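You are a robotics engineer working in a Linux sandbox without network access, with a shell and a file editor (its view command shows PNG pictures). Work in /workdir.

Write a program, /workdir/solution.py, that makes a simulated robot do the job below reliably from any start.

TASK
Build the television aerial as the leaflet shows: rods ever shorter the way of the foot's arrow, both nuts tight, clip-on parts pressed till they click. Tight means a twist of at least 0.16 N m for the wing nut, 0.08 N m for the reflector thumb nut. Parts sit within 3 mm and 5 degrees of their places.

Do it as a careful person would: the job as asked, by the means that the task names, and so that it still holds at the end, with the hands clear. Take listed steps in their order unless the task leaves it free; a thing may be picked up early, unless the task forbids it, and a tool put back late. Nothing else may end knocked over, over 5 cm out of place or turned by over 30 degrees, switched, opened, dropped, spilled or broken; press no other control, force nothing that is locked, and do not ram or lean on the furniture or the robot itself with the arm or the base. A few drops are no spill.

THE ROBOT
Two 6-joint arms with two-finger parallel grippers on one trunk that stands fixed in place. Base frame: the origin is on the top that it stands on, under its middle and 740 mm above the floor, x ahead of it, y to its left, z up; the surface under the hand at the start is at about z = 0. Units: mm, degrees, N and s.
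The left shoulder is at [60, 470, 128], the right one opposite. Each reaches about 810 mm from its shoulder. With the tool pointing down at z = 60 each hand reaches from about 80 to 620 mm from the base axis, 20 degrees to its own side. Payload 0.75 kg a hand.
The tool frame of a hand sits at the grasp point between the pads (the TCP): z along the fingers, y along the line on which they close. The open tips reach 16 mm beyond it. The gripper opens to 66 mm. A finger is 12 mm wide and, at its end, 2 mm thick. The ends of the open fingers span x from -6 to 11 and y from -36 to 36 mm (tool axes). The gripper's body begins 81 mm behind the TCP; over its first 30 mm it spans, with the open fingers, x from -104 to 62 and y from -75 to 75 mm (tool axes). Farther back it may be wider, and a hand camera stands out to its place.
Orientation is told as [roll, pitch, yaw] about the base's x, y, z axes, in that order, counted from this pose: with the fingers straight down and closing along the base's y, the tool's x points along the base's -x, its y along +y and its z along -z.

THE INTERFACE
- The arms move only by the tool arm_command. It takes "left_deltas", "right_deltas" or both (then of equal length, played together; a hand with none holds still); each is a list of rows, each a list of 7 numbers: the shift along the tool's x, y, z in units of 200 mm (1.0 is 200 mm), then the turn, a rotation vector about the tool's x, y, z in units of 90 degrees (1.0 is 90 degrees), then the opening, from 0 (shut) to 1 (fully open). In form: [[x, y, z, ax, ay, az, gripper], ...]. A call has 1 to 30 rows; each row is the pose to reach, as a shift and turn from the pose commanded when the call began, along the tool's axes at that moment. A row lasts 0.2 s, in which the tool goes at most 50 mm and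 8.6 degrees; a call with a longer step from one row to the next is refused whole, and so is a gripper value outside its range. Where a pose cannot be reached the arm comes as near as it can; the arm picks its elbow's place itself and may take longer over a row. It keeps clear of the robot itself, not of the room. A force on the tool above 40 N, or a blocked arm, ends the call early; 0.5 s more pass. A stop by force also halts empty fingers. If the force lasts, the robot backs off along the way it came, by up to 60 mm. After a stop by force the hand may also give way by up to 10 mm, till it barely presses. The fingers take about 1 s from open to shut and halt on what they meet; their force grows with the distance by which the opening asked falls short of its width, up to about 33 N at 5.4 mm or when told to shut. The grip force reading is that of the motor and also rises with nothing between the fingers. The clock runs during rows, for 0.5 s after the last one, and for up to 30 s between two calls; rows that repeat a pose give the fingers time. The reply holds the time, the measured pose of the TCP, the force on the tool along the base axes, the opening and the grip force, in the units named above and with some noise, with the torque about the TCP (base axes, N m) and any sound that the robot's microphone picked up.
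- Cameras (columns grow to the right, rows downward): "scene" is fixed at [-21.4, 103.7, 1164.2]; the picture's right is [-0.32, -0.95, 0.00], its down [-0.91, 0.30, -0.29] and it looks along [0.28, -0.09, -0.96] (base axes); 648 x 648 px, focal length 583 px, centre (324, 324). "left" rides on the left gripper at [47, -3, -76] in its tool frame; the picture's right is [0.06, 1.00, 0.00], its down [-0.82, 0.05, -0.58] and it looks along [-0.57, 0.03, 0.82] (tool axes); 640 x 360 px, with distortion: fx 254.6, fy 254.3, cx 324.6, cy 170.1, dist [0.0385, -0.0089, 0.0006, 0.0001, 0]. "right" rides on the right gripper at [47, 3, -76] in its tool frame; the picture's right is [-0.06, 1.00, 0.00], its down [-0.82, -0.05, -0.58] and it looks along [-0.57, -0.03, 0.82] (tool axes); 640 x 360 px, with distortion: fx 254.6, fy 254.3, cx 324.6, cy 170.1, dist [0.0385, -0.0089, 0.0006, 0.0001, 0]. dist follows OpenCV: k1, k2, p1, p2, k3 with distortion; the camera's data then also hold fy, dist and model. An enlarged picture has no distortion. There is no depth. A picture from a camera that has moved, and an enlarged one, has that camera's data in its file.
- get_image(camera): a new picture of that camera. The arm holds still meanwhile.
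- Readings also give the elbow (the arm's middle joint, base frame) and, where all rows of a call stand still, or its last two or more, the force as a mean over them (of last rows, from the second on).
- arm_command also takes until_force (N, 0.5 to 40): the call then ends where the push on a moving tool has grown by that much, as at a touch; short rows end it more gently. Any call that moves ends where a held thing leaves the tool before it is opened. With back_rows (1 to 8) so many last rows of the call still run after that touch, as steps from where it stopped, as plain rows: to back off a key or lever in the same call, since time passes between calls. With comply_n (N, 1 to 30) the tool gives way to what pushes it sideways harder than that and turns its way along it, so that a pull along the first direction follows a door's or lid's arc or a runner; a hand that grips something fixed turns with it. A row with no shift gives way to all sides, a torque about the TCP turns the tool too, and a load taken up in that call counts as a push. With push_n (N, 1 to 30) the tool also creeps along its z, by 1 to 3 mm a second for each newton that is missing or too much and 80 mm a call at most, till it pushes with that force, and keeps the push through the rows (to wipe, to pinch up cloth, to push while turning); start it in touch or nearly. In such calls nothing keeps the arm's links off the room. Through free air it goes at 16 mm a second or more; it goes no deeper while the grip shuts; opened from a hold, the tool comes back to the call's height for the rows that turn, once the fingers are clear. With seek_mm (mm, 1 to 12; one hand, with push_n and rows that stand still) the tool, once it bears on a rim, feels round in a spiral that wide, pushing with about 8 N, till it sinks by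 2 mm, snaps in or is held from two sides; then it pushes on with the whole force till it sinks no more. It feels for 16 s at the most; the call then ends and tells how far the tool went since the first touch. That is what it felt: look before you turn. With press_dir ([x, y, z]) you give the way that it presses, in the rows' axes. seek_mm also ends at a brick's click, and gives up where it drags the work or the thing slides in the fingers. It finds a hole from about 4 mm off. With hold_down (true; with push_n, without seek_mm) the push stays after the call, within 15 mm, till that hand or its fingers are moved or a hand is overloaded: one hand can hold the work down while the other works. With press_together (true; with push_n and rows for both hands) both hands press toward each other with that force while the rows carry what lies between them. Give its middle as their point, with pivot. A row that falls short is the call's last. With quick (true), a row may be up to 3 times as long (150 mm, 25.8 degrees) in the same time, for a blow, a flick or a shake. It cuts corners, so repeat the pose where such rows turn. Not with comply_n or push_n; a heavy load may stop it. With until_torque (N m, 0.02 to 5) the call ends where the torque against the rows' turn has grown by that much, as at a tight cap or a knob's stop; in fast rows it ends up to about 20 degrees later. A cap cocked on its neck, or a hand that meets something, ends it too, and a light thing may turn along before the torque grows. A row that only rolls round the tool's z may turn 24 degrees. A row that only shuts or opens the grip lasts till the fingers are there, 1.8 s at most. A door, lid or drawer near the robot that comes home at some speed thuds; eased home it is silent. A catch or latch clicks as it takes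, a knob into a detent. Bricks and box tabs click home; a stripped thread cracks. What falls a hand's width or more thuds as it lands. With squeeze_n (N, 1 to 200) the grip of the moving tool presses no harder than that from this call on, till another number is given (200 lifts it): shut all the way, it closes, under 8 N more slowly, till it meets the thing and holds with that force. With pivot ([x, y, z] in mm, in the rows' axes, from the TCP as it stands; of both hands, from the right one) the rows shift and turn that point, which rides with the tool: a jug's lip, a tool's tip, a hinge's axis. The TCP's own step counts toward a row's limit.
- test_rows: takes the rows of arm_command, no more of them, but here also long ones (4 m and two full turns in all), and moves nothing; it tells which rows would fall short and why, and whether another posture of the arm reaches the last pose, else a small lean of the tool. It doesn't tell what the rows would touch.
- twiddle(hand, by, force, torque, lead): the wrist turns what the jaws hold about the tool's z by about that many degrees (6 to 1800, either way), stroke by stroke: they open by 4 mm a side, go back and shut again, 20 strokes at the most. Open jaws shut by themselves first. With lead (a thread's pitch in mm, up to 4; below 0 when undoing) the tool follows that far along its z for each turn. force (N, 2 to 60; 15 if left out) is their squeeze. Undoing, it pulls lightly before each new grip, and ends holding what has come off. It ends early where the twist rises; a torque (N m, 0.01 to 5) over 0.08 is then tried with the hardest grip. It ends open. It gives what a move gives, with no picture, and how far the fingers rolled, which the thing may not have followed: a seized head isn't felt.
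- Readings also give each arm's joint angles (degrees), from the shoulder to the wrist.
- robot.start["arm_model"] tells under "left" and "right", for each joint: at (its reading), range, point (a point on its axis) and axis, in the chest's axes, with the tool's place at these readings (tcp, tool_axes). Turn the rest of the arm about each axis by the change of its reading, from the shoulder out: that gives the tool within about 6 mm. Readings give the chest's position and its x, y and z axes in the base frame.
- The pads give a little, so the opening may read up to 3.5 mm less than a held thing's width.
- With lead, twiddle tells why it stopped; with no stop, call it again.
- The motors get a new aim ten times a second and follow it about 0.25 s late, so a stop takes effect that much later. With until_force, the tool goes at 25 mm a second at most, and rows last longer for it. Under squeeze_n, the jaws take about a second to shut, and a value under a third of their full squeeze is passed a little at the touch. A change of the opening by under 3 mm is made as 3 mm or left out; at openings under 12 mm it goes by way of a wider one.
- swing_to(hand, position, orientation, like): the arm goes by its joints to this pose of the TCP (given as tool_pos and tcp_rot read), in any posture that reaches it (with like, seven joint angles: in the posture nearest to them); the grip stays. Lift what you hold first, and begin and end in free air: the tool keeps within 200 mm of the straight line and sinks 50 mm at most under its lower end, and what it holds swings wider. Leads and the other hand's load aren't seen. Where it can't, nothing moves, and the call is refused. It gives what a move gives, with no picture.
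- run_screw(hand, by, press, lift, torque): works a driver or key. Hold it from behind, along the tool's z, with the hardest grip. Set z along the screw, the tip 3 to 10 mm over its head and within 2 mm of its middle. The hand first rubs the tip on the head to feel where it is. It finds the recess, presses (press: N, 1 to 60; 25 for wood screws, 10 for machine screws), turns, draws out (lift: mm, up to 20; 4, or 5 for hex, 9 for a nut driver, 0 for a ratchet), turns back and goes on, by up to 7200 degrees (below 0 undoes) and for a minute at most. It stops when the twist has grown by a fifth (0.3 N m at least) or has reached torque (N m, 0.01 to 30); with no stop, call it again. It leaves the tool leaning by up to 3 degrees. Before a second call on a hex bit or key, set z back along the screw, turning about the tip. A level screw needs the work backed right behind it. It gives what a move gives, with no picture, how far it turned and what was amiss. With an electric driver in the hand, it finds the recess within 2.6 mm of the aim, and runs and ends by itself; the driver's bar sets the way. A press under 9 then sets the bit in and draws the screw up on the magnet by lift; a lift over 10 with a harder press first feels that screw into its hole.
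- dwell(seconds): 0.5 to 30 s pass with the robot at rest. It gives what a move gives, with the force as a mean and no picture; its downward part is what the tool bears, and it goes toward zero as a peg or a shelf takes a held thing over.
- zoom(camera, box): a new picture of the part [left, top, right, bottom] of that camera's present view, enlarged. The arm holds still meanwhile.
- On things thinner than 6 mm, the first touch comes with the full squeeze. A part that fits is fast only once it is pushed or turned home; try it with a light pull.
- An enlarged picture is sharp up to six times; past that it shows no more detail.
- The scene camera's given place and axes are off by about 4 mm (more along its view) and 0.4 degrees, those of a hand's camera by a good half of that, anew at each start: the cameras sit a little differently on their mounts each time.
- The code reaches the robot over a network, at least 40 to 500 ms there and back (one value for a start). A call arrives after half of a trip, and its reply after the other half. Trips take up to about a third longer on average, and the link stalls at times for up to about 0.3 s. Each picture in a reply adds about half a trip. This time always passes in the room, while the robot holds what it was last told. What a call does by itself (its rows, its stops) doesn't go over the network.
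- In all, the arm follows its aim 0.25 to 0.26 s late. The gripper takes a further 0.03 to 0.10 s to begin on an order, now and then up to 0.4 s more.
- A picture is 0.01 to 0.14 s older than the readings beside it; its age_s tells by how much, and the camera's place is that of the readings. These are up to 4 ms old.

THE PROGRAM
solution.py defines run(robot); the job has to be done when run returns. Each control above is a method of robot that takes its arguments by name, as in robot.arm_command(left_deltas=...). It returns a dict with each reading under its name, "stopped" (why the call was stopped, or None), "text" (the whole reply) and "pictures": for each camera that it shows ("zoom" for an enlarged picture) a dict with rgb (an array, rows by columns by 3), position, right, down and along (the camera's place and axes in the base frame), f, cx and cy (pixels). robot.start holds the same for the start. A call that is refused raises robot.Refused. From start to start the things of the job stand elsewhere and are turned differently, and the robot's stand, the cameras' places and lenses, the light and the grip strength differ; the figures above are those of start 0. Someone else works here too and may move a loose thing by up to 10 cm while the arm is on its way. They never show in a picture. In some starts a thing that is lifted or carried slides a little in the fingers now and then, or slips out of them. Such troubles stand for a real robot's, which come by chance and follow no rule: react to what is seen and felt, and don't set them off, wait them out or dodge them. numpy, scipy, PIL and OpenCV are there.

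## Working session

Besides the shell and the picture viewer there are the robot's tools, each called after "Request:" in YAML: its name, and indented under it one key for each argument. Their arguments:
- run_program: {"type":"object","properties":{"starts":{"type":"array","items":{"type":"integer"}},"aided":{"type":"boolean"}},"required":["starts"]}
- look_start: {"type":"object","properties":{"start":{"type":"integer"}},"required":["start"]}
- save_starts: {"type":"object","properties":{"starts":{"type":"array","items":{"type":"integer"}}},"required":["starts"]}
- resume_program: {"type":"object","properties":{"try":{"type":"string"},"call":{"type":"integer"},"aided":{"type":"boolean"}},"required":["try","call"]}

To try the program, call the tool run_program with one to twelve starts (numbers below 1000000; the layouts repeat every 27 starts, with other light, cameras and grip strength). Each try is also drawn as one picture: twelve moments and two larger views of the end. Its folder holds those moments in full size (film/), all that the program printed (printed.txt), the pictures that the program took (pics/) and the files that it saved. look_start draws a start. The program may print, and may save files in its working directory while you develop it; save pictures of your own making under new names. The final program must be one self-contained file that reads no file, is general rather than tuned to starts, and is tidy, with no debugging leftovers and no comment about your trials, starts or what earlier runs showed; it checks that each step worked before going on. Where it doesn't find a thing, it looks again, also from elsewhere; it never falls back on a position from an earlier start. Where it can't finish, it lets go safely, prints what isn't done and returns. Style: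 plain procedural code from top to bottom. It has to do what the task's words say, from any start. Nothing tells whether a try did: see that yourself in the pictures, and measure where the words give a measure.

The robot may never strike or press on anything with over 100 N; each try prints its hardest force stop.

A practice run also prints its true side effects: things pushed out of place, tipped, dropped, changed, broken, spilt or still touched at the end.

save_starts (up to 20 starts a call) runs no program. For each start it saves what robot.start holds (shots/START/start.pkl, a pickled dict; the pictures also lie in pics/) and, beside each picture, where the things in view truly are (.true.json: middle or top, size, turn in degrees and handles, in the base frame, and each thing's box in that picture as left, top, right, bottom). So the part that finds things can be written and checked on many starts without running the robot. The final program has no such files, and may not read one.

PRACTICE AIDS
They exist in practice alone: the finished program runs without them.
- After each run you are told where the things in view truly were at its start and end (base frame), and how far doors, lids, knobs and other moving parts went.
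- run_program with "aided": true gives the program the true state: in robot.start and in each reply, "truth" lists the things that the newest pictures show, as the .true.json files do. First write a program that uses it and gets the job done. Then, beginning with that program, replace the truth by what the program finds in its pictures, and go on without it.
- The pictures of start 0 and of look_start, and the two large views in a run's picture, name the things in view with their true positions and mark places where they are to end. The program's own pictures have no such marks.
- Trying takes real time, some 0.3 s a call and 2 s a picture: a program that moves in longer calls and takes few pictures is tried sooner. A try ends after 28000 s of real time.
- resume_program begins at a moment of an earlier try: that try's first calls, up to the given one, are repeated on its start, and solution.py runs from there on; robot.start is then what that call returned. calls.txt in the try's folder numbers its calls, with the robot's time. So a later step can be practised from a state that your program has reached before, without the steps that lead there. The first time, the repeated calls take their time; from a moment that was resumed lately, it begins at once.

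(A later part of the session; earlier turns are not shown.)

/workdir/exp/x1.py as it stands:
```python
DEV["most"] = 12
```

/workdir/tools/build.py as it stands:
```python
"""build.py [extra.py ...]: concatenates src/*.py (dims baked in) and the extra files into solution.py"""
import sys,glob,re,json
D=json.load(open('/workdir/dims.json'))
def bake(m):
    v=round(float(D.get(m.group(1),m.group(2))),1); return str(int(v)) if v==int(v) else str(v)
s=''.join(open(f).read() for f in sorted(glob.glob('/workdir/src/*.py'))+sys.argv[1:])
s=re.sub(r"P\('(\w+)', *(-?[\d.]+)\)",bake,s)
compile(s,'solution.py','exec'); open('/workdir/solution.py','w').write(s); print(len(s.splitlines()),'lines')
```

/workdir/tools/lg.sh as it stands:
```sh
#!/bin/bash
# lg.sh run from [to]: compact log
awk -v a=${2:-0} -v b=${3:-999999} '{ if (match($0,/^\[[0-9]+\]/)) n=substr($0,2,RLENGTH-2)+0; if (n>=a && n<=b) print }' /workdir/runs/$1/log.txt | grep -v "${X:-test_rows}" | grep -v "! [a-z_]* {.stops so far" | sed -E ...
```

```bash
cd /workdir && for r in 060_start410 050_start59 050_start167; do echo $r; X=zzz W=200 tools/lg.sh $r 100 800 | awk '/do_step clamp/{p=1} /lower_into_place/{if(p)exit} p' > /tmp/seg; echo "refusals: $(grep -c 'fall short' /tmp/seg)"; grep -E "plan|pick_up|FAILED|shove|settle" /tmp/seg | cut -c1-200 | head -14; done; ls runs | grep -E "start(5|32|59|86|113|140|167|194|410)$"
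```

```text
060_start410
refusals: 66
[234] > plan clamp True
[259] < plan leg(right w22/34 at [ 74. -333. 8.] lean 30 up 1.0 out 40 q22 -> right w22/34 at [200. 0. 16.] lean 30 up 1.0 out 40 q19 last False)
[259] > pick_up clamp right w22/34 at [ 74. -333. 8.] lean 30 up 1.0 out 40 q22
[265] settle 1 calls, miss [-0.64 -0.7 -1.04] 0.3 bias [ 0.01 -0.04 0.05 -0.01 -0.1 0.01] F [ 0. 3.8 -2.4]
[267] settle 2 calls, miss [-1.12 -1.18 -0.94] 0.4 bias [ 0.01 -0.04 0.05 -0.01 -0.1 0.01] F [ 0. 0.2 -0.9]
[282] > plan clamp True
[283] < plan leg(right w22/34 at [199. 3. 16.] lean 0 up 1.0 out 40 q33 -> right w22/34 at [361. -66. 133.] lean 0 up 1.0 out 1 q31 last True)
[283] > pick_up clamp right w22/34 at [199. 3. 16.] lean 0 up 1.0 out 40 q33
[293] settle 1 calls, miss [-0.48 -0.22 0.29] 0.2 bias [ 0. -0. -0. -0.03 -0.02 0.03] F [-0.1 2.3 -0.5]
[294] settle 1 calls, miss [ 0.4 -0.23 0.48] 0.1 bias [ 0. -0. -0. -0.03 -0.02 0.03] F [ 0.6 3.3 -0.8]
050_start59
refusals: 51
[222] > plan clamp True
[257] < plan leg(right w22/34 at [ 83. -342. 8.] lean 30 up 1.0 out 40 q22 -> right w22/34 at [200. 0. 16.] lean 30 up 1.0 out 40 q23 last False)
[257] > pick_up clamp right w22/34 at [ 83. -342. 8.] lean 30 up 1.0 out 40 q22
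[263] settle 1 calls, miss [-1.99 -0.69 -1.62] 0.4 bias [-0.04 -0.02 0.03 0.01 -0.02 -0.05] F [ 1.3 1.5 -0.8]
[264] settle 1 calls, miss [-1.37 -0.17 -0.67] 0.4 bias [-0.04 -0.02 0.03 0.01 -0.02 -0.05] F [-0.4 1.8 -2.4]
[285] > plan clamp True
[286] < plan leg(right w22/34 at [201. 1. 16.] lean 0 up 1.0 out 40 q33 -> right w22/34 at [370. -75. 133.] lean 0 up 1.0 out 1 q29 last True)
[286] > pick_up clamp right w22/34 at [201. 1. 16.] lean 0 up 1.0 out 40 q33
[297] settle 1 calls, miss [0.99 0.88 0.03] 0.3 bias [-0.02 -0.04 0.04 0.02 -0.05 0.03] F [-0.5 -1.9 -0.7]
[298] settle 1 calls, miss [ 0.62 -0.54 0.28] 0.3 bias [-0.02 -0.04 0.04 0.02 -0.05 0.03] F [-0.2 1. 0.5]
050_start167
refusals: 48
[186] > plan clamp True
[220] < plan leg(right w22/34 at [ 94. -347. 8.] lean 30 up 1.0 out 40 q21 -> right w22/34 at [215. 0. 16.] lean 30 up 1.0 out 40 q23 last False)
[220] > pick_up clamp right w22/34 at [ 94. -347. 8.] lean 30 up 1.0 out 40 q21
[226] settle 1 calls, miss [-1.27 -0.84 -1.14] 0.4 bias [-0.04 -0.04 0.07 -0.02 -0.07 -0.03] F [-0.6 1.5 -1.3]
[228] settle 2 calls, miss [-0.8 0.21 -0.99] 0.3 bias [-0.04 -0.04 0.07 -0.02 -0.07 -0.03] F [-0.1 1.4 0. ]
[246] > plan clamp True
[247] < plan leg(right w22/34 at [215. -1. 16.] lean 1 up 1.0 out 40 q33 -> right w22/34 at [380. -79. 133.] lean 1 up 1.0 out 1 q30 last True)
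[247] > pick_up clamp right w22/34 at [215. -1. 16.] lean 1 up 1.0 out 40 q33
[258] settle 1 calls, miss [ 0.48 -0.07 0.26] 0.1 bias [-0.07 -0.08 0.01 0.02 -0.06 -0.07] F [1.4 4.2 0.3]
[260] settle 2 calls, miss [ 0.56 0.31 -0.05] 0.1 bias [-0.07 -0.08 0.01 0.02 -0.06 -0.07] F [ 0.2 1.7 -1. ]
011_start5
023_start5
034_start5
041_start5
042_start5
044_start32
046_start59
050_start167
050_start59
060_start410
```

```bash
cd /workdir && echo 'DEV["most"] = 6' > exp/x1.py && python tools/build.py exp/harness.py exp/x1.py && rm -rf /tmp/src_0500 && cp -r src /tmp/src_0500
```

```text
3027 lines
```

Request:
run_program:
  starts: [415,416,417,418,419,420,421,422,423,435]

```text
start 415: the program ran to its end; ended at 2252 s after 1347 calls; force stops 0; side effects: none; picture: runs/061_start415/film.png
truly, at the start (base frame, mm): aerial boom middle [137.0, -128.0, 17.0], turned -77.0 degrees; boom clamp middle [231.0, -434.0, 6.0], turned -174.0 degrees; reflector grid middle [315.0, 464.0, 58.0], turned -78.0 degrees; balun board middle [271.0, 244.0, 24.0], turned -167.0 degrees; aerial mast middle [174.0, 341.0, 18.0], turned -33.0 degrees; wing nut middle [251.0, -342.0, 15.0], turned -180.0 degrees; red aerial rod middle [385.0, -330.0, 21.0], turned -90.0 degrees; orange aerial rod middle [385.0, -225.0, 21.0], turned -90.0 degrees; yellow aerial rod middle [385.0, -400.0, 21.0], turned -90.0 degrees; green aerial rod middle [385.0, -295.0, 21.0], turned -90.0 degrees; blue aerial rod middle [385.0, -365.0, 21.0], turned -90.0 degrees; white aerial rod middle [385.0, -260.0, 21.0], turned -90.0 degrees; reflector thumb nut middle [232.0, -376.0, 15.0], turned -155.0 degrees; dipole loop middle [360.0, 350.0, 26.0], turned -90.0 degrees; grey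 dipole lid middle [335.0, 272.0, 13.0], turned -75.0 degrees; red dust cap middle [456.0, 256.0, 17.0], turned -143.0 degrees
truly, at the end (base frame, mm): aerial boom middle [365.0, 30.0, 130.0], turned -90.0 degrees; boom clamp middle [365.0, 30.0, 131.0], turned 90.0 degrees; reflector grid middle [365.0, 214.0, 171.0], turned -90.0 degrees; aerial mast middle [365.0, 30.0, 83.0], turned 90.0 degrees; wing nut middle [365.0, 30.0, 145.0], turned 118.0 degrees; red aerial rod middle [365.0, 85.0, 134.0], turned 90.0 degrees; orange aerial rod middle [365.0, -14.0, 134.0], turned 90.0 degrees; yellow aerial rod middle [365.0, -54.0, 134.0], turned 90.0 degrees; green aerial rod middle [365.0, -94.0, 134.0], turned 90.0 degrees; blue aerial rod middle [365.0, -133.0, 134.0], turned 90.0 degrees; white aerial rod middle [365.0, -171.0, 134.0], turned 89.0 degrees; reflector thumb nut middle [365.0, 200.0, 143.0], turned 98.0 degrees; dipole loop middle [365.0, 150.0, 139.0], turned 90.0 degrees; grey dipole lid middle [365.0, 150.0, 155.0], turned 90.0 degrees; red dust cap middle [365.0, 150.0, 169.0], turned -1.0 degrees; white lead plug middle [246.0, -493.0, 13.0], turned 0.0 degrees
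The aerial is built.
calls 1347 cpu 318

start 416: the program ran to its end; ended at 2610 s after 1523 calls; force stops 0; side effects: none; picture: runs/061_start416/film.png
truly, at the start (base frame, mm): aerial boom middle [132.0, -210.0, 17.0], turned -80.0 degrees; boom clamp middle [123.0, -644.0, 6.0], turned -22.0 degrees; reflector grid middle [360.0, 225.0, 58.0], turned -90.0 degrees; balun board middle [474.0, 65.0, 24.0], turned 38.0 degrees; aerial mast middle [182.0, 143.0, 19.0], turned 141.0 degrees; wing nut middle [214.0, -593.0, 15.0], turned 101.0 degrees; red aerial rod middle [385.0, -530.0, 21.0], turned -90.0 degrees; orange aerial rod middle [385.0, -425.0, 21.0], turned -90.0 degrees; yellow aerial rod middle [385.0, -600.0, 21.0], turned -90.0 degrees; green aerial rod middle [385.0, -495.0, 21.0], turned -90.0 degrees; blue aerial rod middle [385.0, -565.0, 21.0], turned -90.0 degrees; white aerial rod middle [249.0, -459.0, 15.0], turned 81.0 degrees; reflector thumb nut middle [285.0, -561.0, 15.0], turned 141.0 degrees; dipole loop middle [360.0, 150.0, 26.0], turned -90.0 degrees; grey dipole lid middle [274.0, 59.0, 13.0], turned -50.0 degrees; red dust cap middle [452.0, 296.0, 7.0], turned 179.0 degrees
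truly, at the end (base frame, mm): aerial boom middle [365.0, -170.0, 130.0], turned -90.0 degrees; boom clamp middle [365.0, -170.0, 131.0], turned 90.0 degrees; reflector grid middle [365.0, 15.0, 171.0], turned -90.0 degrees; balun board middle [365.0, -50.0, 156.0], turned -90.0 degrees; aerial mast middle [365.0, -170.0, 83.0], turned 90.0 degrees; wing nut middle [365.0, -170.0, 145.0], turned 178.0 degrees; red aerial rod middle [365.0, -115.0, 134.0], turned -90.0 degrees; orange aerial rod middle [365.0, -214.0, 134.0], turned -89.0 degrees; yellow aerial rod middle [365.0, -254.0, 134.0], turned 90.0 degrees; green aerial rod middle [365.0, -294.0, 134.0], turned 90.0 degrees; blue aerial rod middle [365.0, -333.0, 134.0], turned 90.0 degrees; white aerial rod middle [365.0, -371.0, 134.0], turned -90.0 degrees; reflector thumb nut middle [365.0, 0.0, 143.0], turned -72.0 degrees; dipole loop middle [365.0, -50.0, 139.0], turned 90.0 degrees; grey dipole lid middle [365.0, -50.0, 155.0], turned -90.0 degrees; red dust cap middle [365.0, -50.0, 169.0], turned -62.0 degrees
The aerial is built.
calls 1523 cpu 304

start 417: the program ran to its end; ended at 2810 s after 1357 calls; force stops 0; side effects: none; picture: runs/061_start417/film.png
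truly, at the start (base frame, mm): aerial boom middle [205.0, 20.0, 20.0], turned -90.0 degrees; boom clamp middle [246.0, -429.0, 11.0], turned 58.0 degrees; reflector grid middle [360.0, 425.0, 58.0], turned -90.0 degrees; balun board middle [412.0, 265.0, 24.0], turned -68.0 degrees; aerial mast middle [121.0, 264.0, 14.0], turned -73.0 degrees; wing nut middle [259.0, -257.0, 15.0], turned -115.0 degrees; red aerial rod middle [385.0, -330.0, 21.0], turned -90.0 degrees; orange aerial rod middle [385.0, -225.0, 21.0], turned -90.0 degrees; yellow aerial rod middle [385.0, -400.0, 21.0], turned -90.0 degrees; green aerial rod middle [385.0, -295.0, 21.0], turned -90.0 degrees; blue aerial rod middle [385.0, -365.0, 21.0], turned -90.0 degrees; white aerial rod middle [385.0, -260.0, 21.0], turned -90.0 degrees; reflector thumb nut middle [181.0, -333.0, 15.0], turned 126.0 degrees; dipole loop middle [360.0, 350.0, 26.0], turned -90.0 degrees; grey dipole lid middle [334.0, 259.0, 13.0], turned -176.0 degrees; red dust cap middle [526.0, 329.0, 7.0], turned 86.0 degrees
truly, at the end (base frame, mm): aerial boom middle [366.0, 29.0, 130.0], turned -90.0 degrees; boom clamp middle [366.0, 29.0, 131.0], turned -91.0 degrees; reflector grid middle [366.0, 213.0, 171.0], turned -90.0 degrees; balun board middle [366.0, 149.0, 156.0], turned 89.0 degrees; aerial mast middle [366.0, 29.0, 83.0], turned 90.0 degrees; wing nut middle [366.0, 29.0, 145.0], turned -54.0 degrees; red aerial rod middle [366.0, 84.0, 134.0], turned 90.0 degrees; orange aerial rod middle [366.0, -15.0, 134.0], turned 90.0 degrees; yellow aerial rod middle [366.0, -55.0, 134.0], turned 90.0 degrees; green aerial rod middle [366.0, -95.0, 134.0], turned 90.0 degrees; blue aerial rod middle [366.0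, -134.0, 134.0], turned 90.0 degrees; white aerial rod middle [366.0, -172.0, 134.0], turned 89.0 degrees; reflector thumb nut middle [366.0, 199.0, 143.0], turned -127.0 degrees; dipole loop middle [366.0, 149.0, 139.0], turned 90.0 degrees; grey dipole lid middle [366.0, 149.0, 155.0], turned -90.0 degrees; red dust cap middle [366.0, 149.0, 169.0], turned -174.0 degrees
[185] clamp: the right arm does not reach that far
[290] wing nut: the wing nut does not lie as it did
The aerial is built.
calls 1357 cpu 301

start 418: the program ran to its end; ended at 2430 s after 1379 calls; force stops 0; side effects: none; picture: runs/061_start418/film.png
truly, at the start (base frame, mm): aerial boom middle [218.0, 17.0, 20.0], turned -96.0 degrees; boom clamp middle [163.0, -235.0, 9.0], turned 81.0 degrees; reflector grid middle [360.0, 425.0, 58.0], turned -90.0 degrees; balun board middle [445.0, 491.0, 21.0], turned 178.0 degrees; aerial mast middle [139.0, 282.0, 15.0], turned 27.0 degrees; wing nut middle [193.0, -387.0, 15.0], turned 25.0 degrees; red aerial rod middle [191.0, -283.0, 15.0], turned 83.0 degrees; orange aerial rod middle [385.0, -225.0, 21.0], turned -90.0 degrees; yellow aerial rod middle [385.0, -400.0, 21.0], turned -90.0 degrees; green aerial rod middle [385.0, -295.0, 21.0], turned -90.0 degrees; blue aerial rod middle [472.0, -340.0, 15.0], turned -96.0 degrees; white aerial rod middle [385.0, -260.0, 21.0], turned -90.0 degrees; reflector thumb nut middle [264.0, -337.0, 15.0], turned -90.0 degrees; dipole loop middle [360.0, 350.0, 26.0], turned -90.0 degrees; grey dipole lid middle [380.0, 267.0, 13.0], turned 160.0 degrees; red dust cap middle [491.0, 270.0, 17.0], turned 70.0 degrees
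truly, at the end (base frame, mm): aerial boom middle [365.0, 30.0, 130.0], turned -89.0 degrees; boom clamp middle [365.0, 29.0, 131.0], turned -89.0 degrees; reflector grid middle [363.0, 215.0, 171.0], turned -90.0 degrees; balun board middle [364.0, 150.0, 156.0], turned 91.0 degrees; aerial mast middle [365.0, 30.0, 83.0], turned 91.0 degrees; wing nut middle [365.0, 30.0, 145.0], turned 49.0 degrees; red aerial rod middle [364.0, 85.0, 134.0], turned 91.0 degrees; orange aerial rod middle [366.0, -14.0, 134.0], turned 90.0 degrees; yellow aerial rod middle [366.0, -54.0, 134.0], turned 91.0 degrees; green aerial rod middle [367.0, -94.0, 134.0], turned 91.0 degrees; blue aerial rod middle [367.0, -133.0, 134.0], turned 91.0 degrees; white aerial rod middle [368.0, -171.0, 134.0], turned 91.0 degrees; reflector thumb nut middle [363.0, 200.0, 143.0], turned -36.0 degrees; dipole loop middle [364.0, 150.0, 139.0], turned 91.0 degrees; grey dipole lid middle [364.0, 150.0, 155.0], turned -89.0 degrees; red dust cap middle [364.0, 150.0, 169.0], turned 127.0 degrees
[558] thumb nut: the thumb nut does not lie as it did
The aerial is built.
calls 1379 cpu 289

start 419: the program ran to its end; ended at 2282 s after 1434 calls; force stops 0; side effects: none; picture: runs/061_start419/film.png
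truly, at the start (base frame, mm): aerial boom middle [205.0, -80.0, 20.0], turned -90.0 degrees; boom clamp middle [220.0, -527.0, 11.0], turned 89.0 degrees; reflector grid middle [403.0, 315.0, 58.0], turned -87.0 degrees; balun board middle [519.0, 187.0, 21.0], turned 136.0 degrees; aerial mast middle [149.0, 237.0, 16.0], turned 52.0 degrees; wing nut middle [266.0, -479.0, 15.0], turned -16.0 degrees; red aerial rod middle [385.0, -430.0, 21.0], turned -90.0 degrees; orange aerial rod middle [385.0, -325.0, 21.0], turned -90.0 degrees; yellow aerial rod middle [385.0, -500.0, 21.0], turned -90.0 degrees; green aerial rod middle [385.0, -395.0, 21.0], turned -90.0 degrees; blue aerial rod middle [385.0, -465.0, 21.0], turned -90.0 degrees; white aerial rod middle [385.0, -360.0, 21.0], turned -90.0 degrees; reflector thumb nut middle [187.0, -424.0, 15.0], turned -106.0 degrees; dipole loop middle [360.0, 250.0, 26.0], turned -90.0 degrees; grey dipole lid middle [326.0, 167.0, 13.0], turned -54.0 degrees; red dust cap middle [415.0, 152.0, 17.0], turned 142.0 degrees
truly, at the end (base frame, mm): aerial boom middle [366.0, -69.0, 130.0], turned -90.0 degrees; boom clamp middle [366.0, -70.0, 131.0], turned 89.0 degrees; reflector grid middle [365.0, 115.0, 171.0], turned -90.0 degrees; balun board middle [365.0, 51.0, 156.0], turned 90.0 degrees; aerial mast middle [366.0, -70.0, 83.0], turned 90.0 degrees; wing nut middle [366.0, -70.0, 145.0], turned 59.0 degrees; red aerial rod middle [366.0, -14.0, 134.0], turned -90.0 degrees; orange aerial rod middle [366.0, -113.0, 134.0], turned 90.0 degrees; yellow aerial rod middle [366.0, -153.0, 134.0], turned 90.0 degrees; green aerial rod middle [366.0, -193.0, 134.0], turned 90.0 degrees; blue aerial rod middle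 [367.0, -232.0, 134.0], turned 90.0 degrees; white aerial rod middle [367.0, -270.0, 134.0], turned 91.0 degrees; reflector thumb nut middle [365.0, 101.0, 143.0], turned -27.0 degrees; dipole loop middle [365.0, 51.0, 139.0], turned -90.0 degrees; grey dipole lid middle [365.0, 51.0, 155.0], turned 90.0 degrees; red dust cap middle [365.0, 51.0, 169.0], turned -80.0 degrees
[68] mast: the mast does not lie as it did
[106] mast: the left arm was stopped: stopped in row 7 (left hand): the held thing left the tool; the commanded pose is now the measured one
The aerial is built.
calls 1434 cpu 339

start 420: the program ran to its end; ended at 2685 s after 1459 calls; force stops 0; side effects: none; picture: runs/061_start420/film.png
truly, at the start (base frame, mm): aerial boom middle [197.0, 209.0, 20.0], turned -176.0 degrees; boom clamp middle [60.0, -183.0, 6.0], turned -47.0 degrees; reflector grid middle [360.0, 425.0, 58.0], turned -90.0 degrees; balun board middle [400.0, 285.0, 24.0], turned -90.0 degrees; aerial mast middle [206.0, 335.0, 19.0], turned 113.0 degrees; wing nut middle [199.0, -252.0, 15.0], turned -34.0 degrees; red aerial rod middle [385.0, -330.0, 21.0], turned -90.0 degrees; orange aerial rod middle [385.0, -225.0, 21.0], turned -90.0 degrees; yellow aerial rod middle [385.0, -400.0, 21.0], turned -90.0 degrees; green aerial rod middle [385.0, -295.0, 21.0], turned -90.0 degrees; blue aerial rod middle [385.0, -365.0, 21.0], turned -90.0 degrees; white aerial rod middle [385.0, -260.0, 21.0], turned -90.0 degrees; reflector thumb nut middle [173.0, -388.0, 15.0], turned -164.0 degrees; dipole loop middle [360.0, 350.0, 26.0], turned -90.0 degrees; grey dipole lid middle [315.0, 285.0, 13.0], turned -90.0 degrees; red dust cap middle [521.0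, 393.0, 7.0], turned -90.0 degrees
truly, at the end (base frame, mm): aerial boom middle [365.0, 29.0, 130.0], turned -90.0 degrees; boom clamp middle [365.0, 30.0, 131.0], turned -89.0 degrees; reflector grid middle [365.0, 213.0, 171.0], turned -90.0 degrees; balun board middle [365.0, 149.0, 156.0], turned 90.0 degrees; aerial mast middle [365.0, 30.0, 83.0], turned 90.0 degrees; wing nut middle [365.0, 30.0, 145.0], turned -85.0 degrees; red aerial rod middle [365.0, 84.0, 134.0], turned 90.0 degrees; orange aerial rod middle [365.0, -15.0, 134.0], turned 90.0 degrees; yellow aerial rod middle [365.0, -55.0, 134.0], turned 90.0 degrees; green aerial rod middle [365.0, -95.0, 134.0], turned 90.0 degrees; blue aerial rod middle [366.0, -134.0, 134.0], turned 90.0 degrees; white aerial rod middle [366.0, -172.0, 134.0], turned 89.0 degrees; reflector thumb nut middle [365.0, 199.0, 143.0], turned -180.0 degrees; dipole loop middle [365.0, 149.0, 139.0], turned 90.0 degrees; grey dipole lid middle [365.0, 149.0, 155.0], turned 90.0 degrees; red dust cap middle [365.0, 149.0, 169.0], turned -141.0 degrees
The aerial is built.
calls 1459 cpu 313

start 421: the program ran to its end; ended at 2719 s after 1451 calls; force stops 0; side effects: none; picture: runs/061_start421/film.png
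truly, at the start (base frame, mm): aerial boom middle [172.0, -34.0, 20.0], turned -83.0 degrees; boom clamp middle [141.0, -318.0, 6.0], turned -117.0 degrees; reflector grid middle [360.0, 425.0, 58.0], turned -90.0 degrees; balun board middle [523.0, 374.0, 21.0], turned 75.0 degrees; aerial mast middle [127.0, 295.0, 14.0], turned 146.0 degrees; wing nut middle [238.0, -410.0, 15.0], turned 42.0 degrees; red aerial rod middle [385.0, -330.0, 21.0], turned -90.0 degrees; orange aerial rod middle [385.0, -225.0, 21.0], turned -90.0 degrees; yellow aerial rod middle [385.0, -400.0, 21.0], turned -90.0 degrees; green aerial rod middle [385.0, -295.0, 21.0], turned -90.0 degrees; blue aerial rod middle [385.0, -365.0, 21.0], turned -90.0 degrees; white aerial rod middle [357.0, -255.0, 15.0], turned 177.0 degrees; reflector thumb nut middle [186.0, -401.0, 15.0], turned 177.0 degrees; dipole loop middle [360.0, 350.0, 26.0], turned -90.0 degrees; grey dipole lid middle [338.0, 258.0, 13.0], turned -66.0 degrees; red dust cap middle [498.0, 320.0, 17.0], turned 11.0 degrees
truly, at the end (base frame, mm): aerial boom middle [365.0, 30.0, 130.0], turned -90.0 degrees; boom clamp middle [365.0, 29.0, 131.0], turned 90.0 degrees; reflector grid middle [367.0, 214.0, 171.0], turned -90.0 degrees; aerial mast middle [365.0, 30.0, 83.0], turned 90.0 degrees; wing nut middle [365.0, 30.0, 145.0], turned 59.0 degrees; red aerial rod middle [365.0, 85.0, 134.0], turned 90.0 degrees; orange aerial rod middle [365.0, -14.0, 134.0], turned 89.0 degrees; yellow aerial rod middle [365.0, -54.0, 134.0], turned 90.0 degrees; green aerial rod middle [364.0, -94.0, 134.0], turned 90.0 degrees; blue aerial rod middle [364.0, -133.0, 134.0], turned 90.0 degrees; white aerial rod middle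 [364.0, -171.0, 134.0], turned 90.0 degrees; reflector thumb nut middle [366.0, 200.0, 143.0], turned 143.0 degrees; dipole loop middle [366.0, 150.0, 139.0], turned 90.0 degrees; grey dipole lid middle [366.0, 150.0, 155.0], turned 89.0 degrees; red dust cap middle [366.0, 150.0, 169.0], turned 114.0 degrees; white lead plug middle [246.0, -493.0, 13.0], turned 0.0 degrees
The aerial is built.
calls 1451 cpu 326

start 422: the program ran to its end; ended at 2360 s after 1335 calls; force stops 0; side effects: none; picture: runs/061_start422/film.png
truly, at the start (base frame, mm): aerial boom middle [205.0, 20.0, 20.0], turned -90.0 degrees; boom clamp middle [91.0, -182.0, 6.0], turned -123.0 degrees; reflector grid middle [405.0, 448.0, 58.0], turned 100.0 degrees; balun board middle [428.0, 291.0, 24.0], turned -37.0 degrees; aerial mast middle [177.0, 280.0, 18.0], turned -134.0 degrees; wing nut middle [180.0, -365.0, 15.0], turned -53.0 degrees; red aerial rod middle [385.0, -330.0, 21.0], turned -90.0 degrees; orange aerial rod middle [385.0, -225.0, 21.0], turned -90.0 degrees; yellow aerial rod middle [385.0, -400.0, 21.0], turned -90.0 degrees; green aerial rod middle [385.0, -295.0, 21.0], turned -90.0 degrees; blue aerial rod middle [385.0, -365.0, 21.0], turned -90.0 degrees; white aerial rod middle [385.0, -260.0, 21.0], turned -90.0 degrees; reflector thumb nut middle [217.0, -246.0, 15.0], turned 59.0 degrees; dipole loop middle [360.0, 350.0, 26.0], turned -90.0 degrees; grey dipole lid middle [315.0, 285.0, 13.0], turned -90.0 degrees; red dust cap middle [478.0, 274.0, 17.0], turned -76.0 degrees
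truly, at the end (base frame, mm): aerial boom middle [365.0, 29.0, 130.0], turned -89.0 degrees; boom clamp middle [365.0, 29.0, 131.0], turned 91.0 degrees; reflector grid middle [364.0, 214.0, 171.0], turned -90.0 degrees; balun board middle [364.0, 149.0, 156.0], turned 90.0 degrees; aerial mast middle [365.0, 30.0, 83.0], turned 90.0 degrees; wing nut middle [365.0, 30.0, 145.0], turned -168.0 degrees; red aerial rod middle [365.0, 84.0, 134.0], turned -89.0 degrees; orange aerial rod middle [366.0, -15.0, 134.0], turned 90.0 degrees; yellow aerial rod middle [366.0, -55.0, 134.0], turned 91.0 degrees; green aerial rod middle [367.0, -95.0, 134.0], turned 91.0 degrees; blue aerial rod middle [367.0, -134.0, 134.0], turned 91.0 degrees; white aerial rod middle [367.0, -172.0, 134.0], turned 90.0 degrees; reflector thumb nut middle [364.0, 199.0, 143.0], turned 153.0 degrees; dipole loop middle [364.0, 149.0, 139.0], turned 91.0 degrees; grey dipole lid middle [364.0, 149.0, 155.0], turned 91.0 degrees; red dust cap middle [364.0, 149.0, 169.0], turned 66.0 degrees
The aerial is built.
calls 1335 cpu 414

start 423: the program ran to its end; ended at 2715 s after 1356 calls; force stops 0; side effects: none; picture: runs/061_start423/film.png
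truly, at the start (base frame, mm): aerial boom middle [228.0, -92.0, 20.0], turned 105.0 degrees; boom clamp middle [250.0, -340.0, 14.0], turned -59.0 degrees; reflector grid middle [360.0, 325.0, 58.0], turned -90.0 degrees; balun board middle [383.0, 194.0, 24.0], turned -84.0 degrees; aerial mast middle [139.0, 184.0, 14.0], turned 3.0 degrees; wing nut middle [171.0, -373.0, 15.0], turned -176.0 degrees; red aerial rod middle [385.0, -430.0, 21.0], turned -90.0 degrees; orange aerial rod middle [385.0, -325.0, 21.0], turned -90.0 degrees; yellow aerial rod middle [385.0, -500.0, 21.0], turned -90.0 degrees; green aerial rod middle [385.0, -395.0, 21.0], turned -90.0 degrees; blue aerial rod middle [385.0, -465.0, 21.0], turned -90.0 degrees; white aerial rod middle [410.0, -356.0, 15.0], turned -2.0 degrees; reflector thumb nut middle [224.0, -519.0, 15.0], turned 179.0 degrees; dipole loop middle [360.0, 250.0, 26.0], turned -90.0 degrees; grey dipole lid middle [309.0, 165.0, 13.0], turned -32.0 degrees; red dust cap middle [435.0, 205.0, 17.0], turned -135.0 degrees
truly, at the end (base frame, mm): aerial boom middle [365.0, -70.0, 130.0], turned -90.0 degrees; boom clamp middle [365.0, -70.0, 131.0], turned -90.0 degrees; reflector grid middle [365.0, 114.0, 171.0], turned -89.0 degrees; balun board middle [365.0, 50.0, 156.0], turned -90.0 degrees; aerial mast middle [365.0, -70.0, 83.0], turned 90.0 degrees; wing nut middle [365.0, -70.0, 145.0], turned -134.0 degrees; red aerial rod middle [365.0, -15.0, 134.0], turned 90.0 degrees; orange aerial rod middle [365.0, -114.0, 134.0], turned 90.0 degrees; yellow aerial rod middle [366.0, -154.0, 134.0], turned 90.0 degrees; green aerial rod middle [366.0, -194.0, 134.0], turned 90.0 degrees; blue aerial rod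 middle [366.0, -233.0, 134.0], turned 90.0 degrees; white aerial rod middle [366.0, -271.0, 134.0], turned 90.0 degrees; reflector thumb nut middle [365.0, 100.0, 143.0], turned -134.0 degrees; dipole loop middle [365.0, 50.0, 139.0], turned -90.0 degrees; grey dipole lid middle [365.0, 50.0, 155.0], turned 90.0 degrees; red dust cap middle [365.0, 50.0, 169.0], turned -144.0 degrees
[158] boom: the right arm was stopped: stopped in row 9 (right hand): the held thing left the tool; the commanded pose is now the measured one
The aerial is built.
calls 1356 cpu 326

start 435: the program ran to its end; ended at 2926 s after 1455 calls; force stops 0; side effects: none; picture: runs/061_start435/film.png
truly, at the start (base frame, mm): aerial boom middle [205.0, 20.0, 20.0], turned -90.0 degrees; boom clamp middle [266.0, -428.0, 9.0], turned 156.0 degrees; reflector grid middle [432.0, 458.0, 58.0], turned 72.0 degrees; balun board middle [380.0, 265.0, 24.0], turned -14.0 degrees; aerial mast middle [180.0, 304.0, 19.0], turned 167.0 degrees; wing nut middle [504.0, -283.0, 15.0], turned 176.0 degrees; red aerial rod middle [407.0, -335.0, 15.0], turned -3.0 degrees; orange aerial rod middle [385.0, -225.0, 21.0], turned -90.0 degrees; yellow aerial rod middle [385.0, -400.0, 21.0], turned -90.0 degrees; green aerial rod middle [385.0, -295.0, 21.0], turned -90.0 degrees; blue aerial rod middle [385.0, -365.0, 21.0], turned -90.0 degrees; white aerial rod middle [385.0, -260.0, 21.0], turned -90.0 degrees; reflector thumb nut middle [219.0, -351.0, 15.0], turned -18.0 degrees; dipole loop middle [360.0, 350.0, 26.0], turned -90.0 degrees; grey dipole lid middle [271.0, 258.0, 13.0], turned -124.0 degrees; red dust cap middle [498.0, 354.0, 17.0], turned -1.0 degrees
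truly, at the end (base frame, mm): aerial boom middle [365.0, 31.0, 130.0], turned -90.0 degrees; boom clamp middle [365.0, 30.0, 131.0], turned 90.0 degrees; reflector grid middle [367.0, 215.0, 171.0], turned -90.0 degrees; balun board middle [366.0, 151.0, 156.0], turned 89.0 degrees; aerial mast middle [365.0, 30.0, 83.0], turned 90.0 degrees; wing nut middle [365.0, 30.0, 145.0], turned 8.0 degrees; red aerial rod middle [366.0, 86.0, 134.0], turned 90.0 degrees; orange aerial rod middle [365.0, -13.0, 134.0], turned 90.0 degrees; yellow aerial rod middle [365.0, -53.0, 134.0], turned 90.0 degrees; green aerial rod middle [364.0, -93.0, 134.0], turned 90.0 degrees; blue aerial rod middle [364.0, -132.0, 134.0], turned 90.0 degrees; white aerial rod middle [364.0, -170.0, 134.0], turned 90.0 degrees; reflector thumb nut middle [366.0, 201.0, 143.0], turned -53.0 degrees; dipole loop middle [366.0, 151.0, 139.0], turned 90.0 degrees; grey dipole lid middle [366.0, 151.0, 155.0], turned 89.0 degrees; red dust cap middle [366.0, 151.0, 169.0], turned -3.0 degrees
The aerial is built.
calls 1455 cpu 334
```

```bash
cd /workdir; for r in runs/06[01]_*; do echo "$(basename $r) twist: $(grep '< turn_nut' $r/log.txt | awk '{printf "%s ", $NF}') heard: $(grep -o "'heard': '[^']*'" $r/log.txt | sed "s/'heard': //" | grep -oE "snap|pop|thud|crack|click|[a-z]*strip[a-z]*" | sort | uniq -c | tr -s ' \n' ' ')"; done; W=200 tools/lg.sh 061_start417 150 200 | cut -c1-200 | tail -22
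```

```text
060_start405 twist: 0.57 0.1 0.25  heard:  10 snap 1 thud 
060_start406 twist: 0.55 0.09 0.27  heard:  10 snap 
060_start407 twist: 0.06 0.04 0.07 0.64 0.08 0.24  heard:  10 snap 
060_start408 twist: 0.37 0.07 0.2  heard:  6 snap 
060_start409 twist: 0.7 0.05 0.24  heard:  10 snap 
060_start410 twist: 0.54 0.12 0.32  heard:  10 snap 
060_start411 twist: 0.51 0.11 0.22  heard:  10 snap 
060_start412 twist: 0.61 0.09 0.21  heard:  10 snap 
060_start413 twist: 0.52 0.06 0.26  heard:  10 snap 
060_start414 twist: 0.44 0.14 0.34  heard:  10 snap 
061_start415 twist: 0.55 0.08 0.26  heard:  10 snap 
061_start416 twist: 0.38 0.09 0.21  heard:  10 snap 
061_start417 twist: 0.48 0.12 0.25  heard:  10 snap 
061_start418 twist: 0.72 0.06 0.27  heard:  10 snap 
061_start419 twist: 0.57 0.1 0.26  heard:  10 snap 
061_start420 twist: 0.59 0.07 0.2  heard:  10 snap 
061_start421 twist: 0.62 0.08 0.27  heard:  10 snap 
061_start422 twist: 0.59 0.09 0.23  heard:  10 snap 
061_start423 twist: 0.51 0.07 0.22  heard:  10 snap 
061_start435 twist: 0.52 0.07 0.21  heard:  10 snap 
[159] recognise clamp {'score': 1.26, 'support': 1.0, 'colour': 0.79, 'shown': 1.0} off [3.9 3. ]
[159] observe Q0.95 right d[-0.05 -0. -0.17]/0.0 clamp:0.95x446 moved [ 0.01 -0.01 0.04]/0.1
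[159] < inspect True
[160] > plan clamp True
[161] < plan leg(right w22/34 at [ 247. -429. 13.] lean 10 up 1.0 out 40 q16 -> right w22/34 at [364. 32. 133.] lean 10 up 1.0 out 1 q19 last True)
[161] > pick_up clamp right w22/34 at [ 247. -429. 13.] lean 10 up 1.0 out 40 q16
[165] observe Q1.00 right d[-1.41 -1.46 0.22]/0.3 clamp:1.00x422 moved [ 0.04 -0.11 0.44]/2.9
[167] settle 1 calls, miss [-0.23 -1.37 -0.65] 0.2 bias [-0.07 0.02 -0. 0.03 0.02 -0.1 ] F [ 2. -0.7 0.3]
[168] settle 1 calls, miss [-0.7 -1.39 -0.63] 0.3 bias [-0.07 0.02 -0. 0.03 0.02 -0.1 ] F [2.9 0.8 0.5]
[172] observe Q0.89 right d[-0.42 0.08 -0.37]/0.1 clamp:0.89x324 
[172] grip [ 1.43 -0.15 -1.01] [ 0.43 3.97 -0.34] width 21.4
[181] > lower_into_place right 0 4.0
[185] observe Q0.75 left d[-0.21 2.34 -0.58]/1.0 right d[ 0.73 0.78 -0.89]/0.3 foot:0.80x989 boom:0.81x1521 clamp:0.87x774 mast:0.72x1040 
[185] grip [ 1.39 -0.09 -0.89] [ 0.26 4.14 -0.39] width 21.4
[185] < lower_into_place TROUBLE the right arm does not reach that far
[185] < do_step TROUBLE the right arm does not reach that far
[185] FAILED clamp the right arm does not reach that far
[185] checkpoint fail1
[185] > put_down right right w22/34 at [200. 0. 16.] lean 6 up 1.0 out 40 q34
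[189] > let_go right 34
[191] > do_step clamp 1
[191] > take_stock
```

View /workdir/runs/061_start415/film.png

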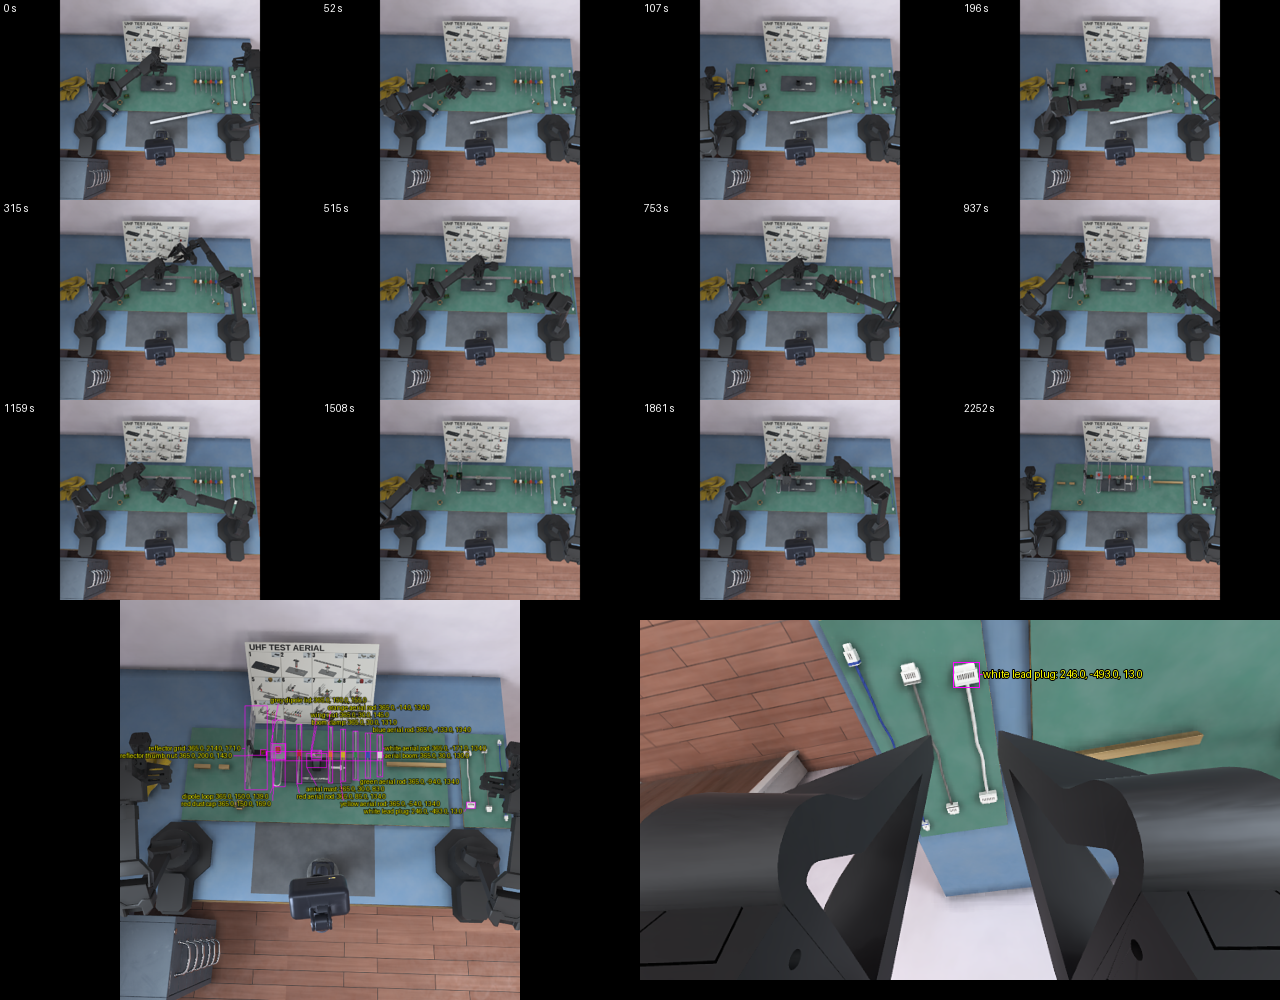

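```bash
cd /workdir && python tools/build.py && python /tmp/lint.py; wc -l solution.py; ls; awk 'length>130' solution.py | wc -l; grep -n "DEV\|debug\|open(\|pickle\|truth" solution.py | head
```

```text
2880 lines
unused _
unused function run
no docstring: ['take_readings', 'connect']
keys never read: {'cap', 'blue', 'yellow', 'dark', 'reflector', 'red', 'black', 'clamp', 'brass', 'dipole', 'grey', 'wood', 'white', 'metal', 'mixed', 'orange', 'balun', 'green', 'lid'}
2880 solution.py
cal005.pkl
dims.json
exp
pics
runs
shots
solution.py
src
start0
tools
worlds
1
```

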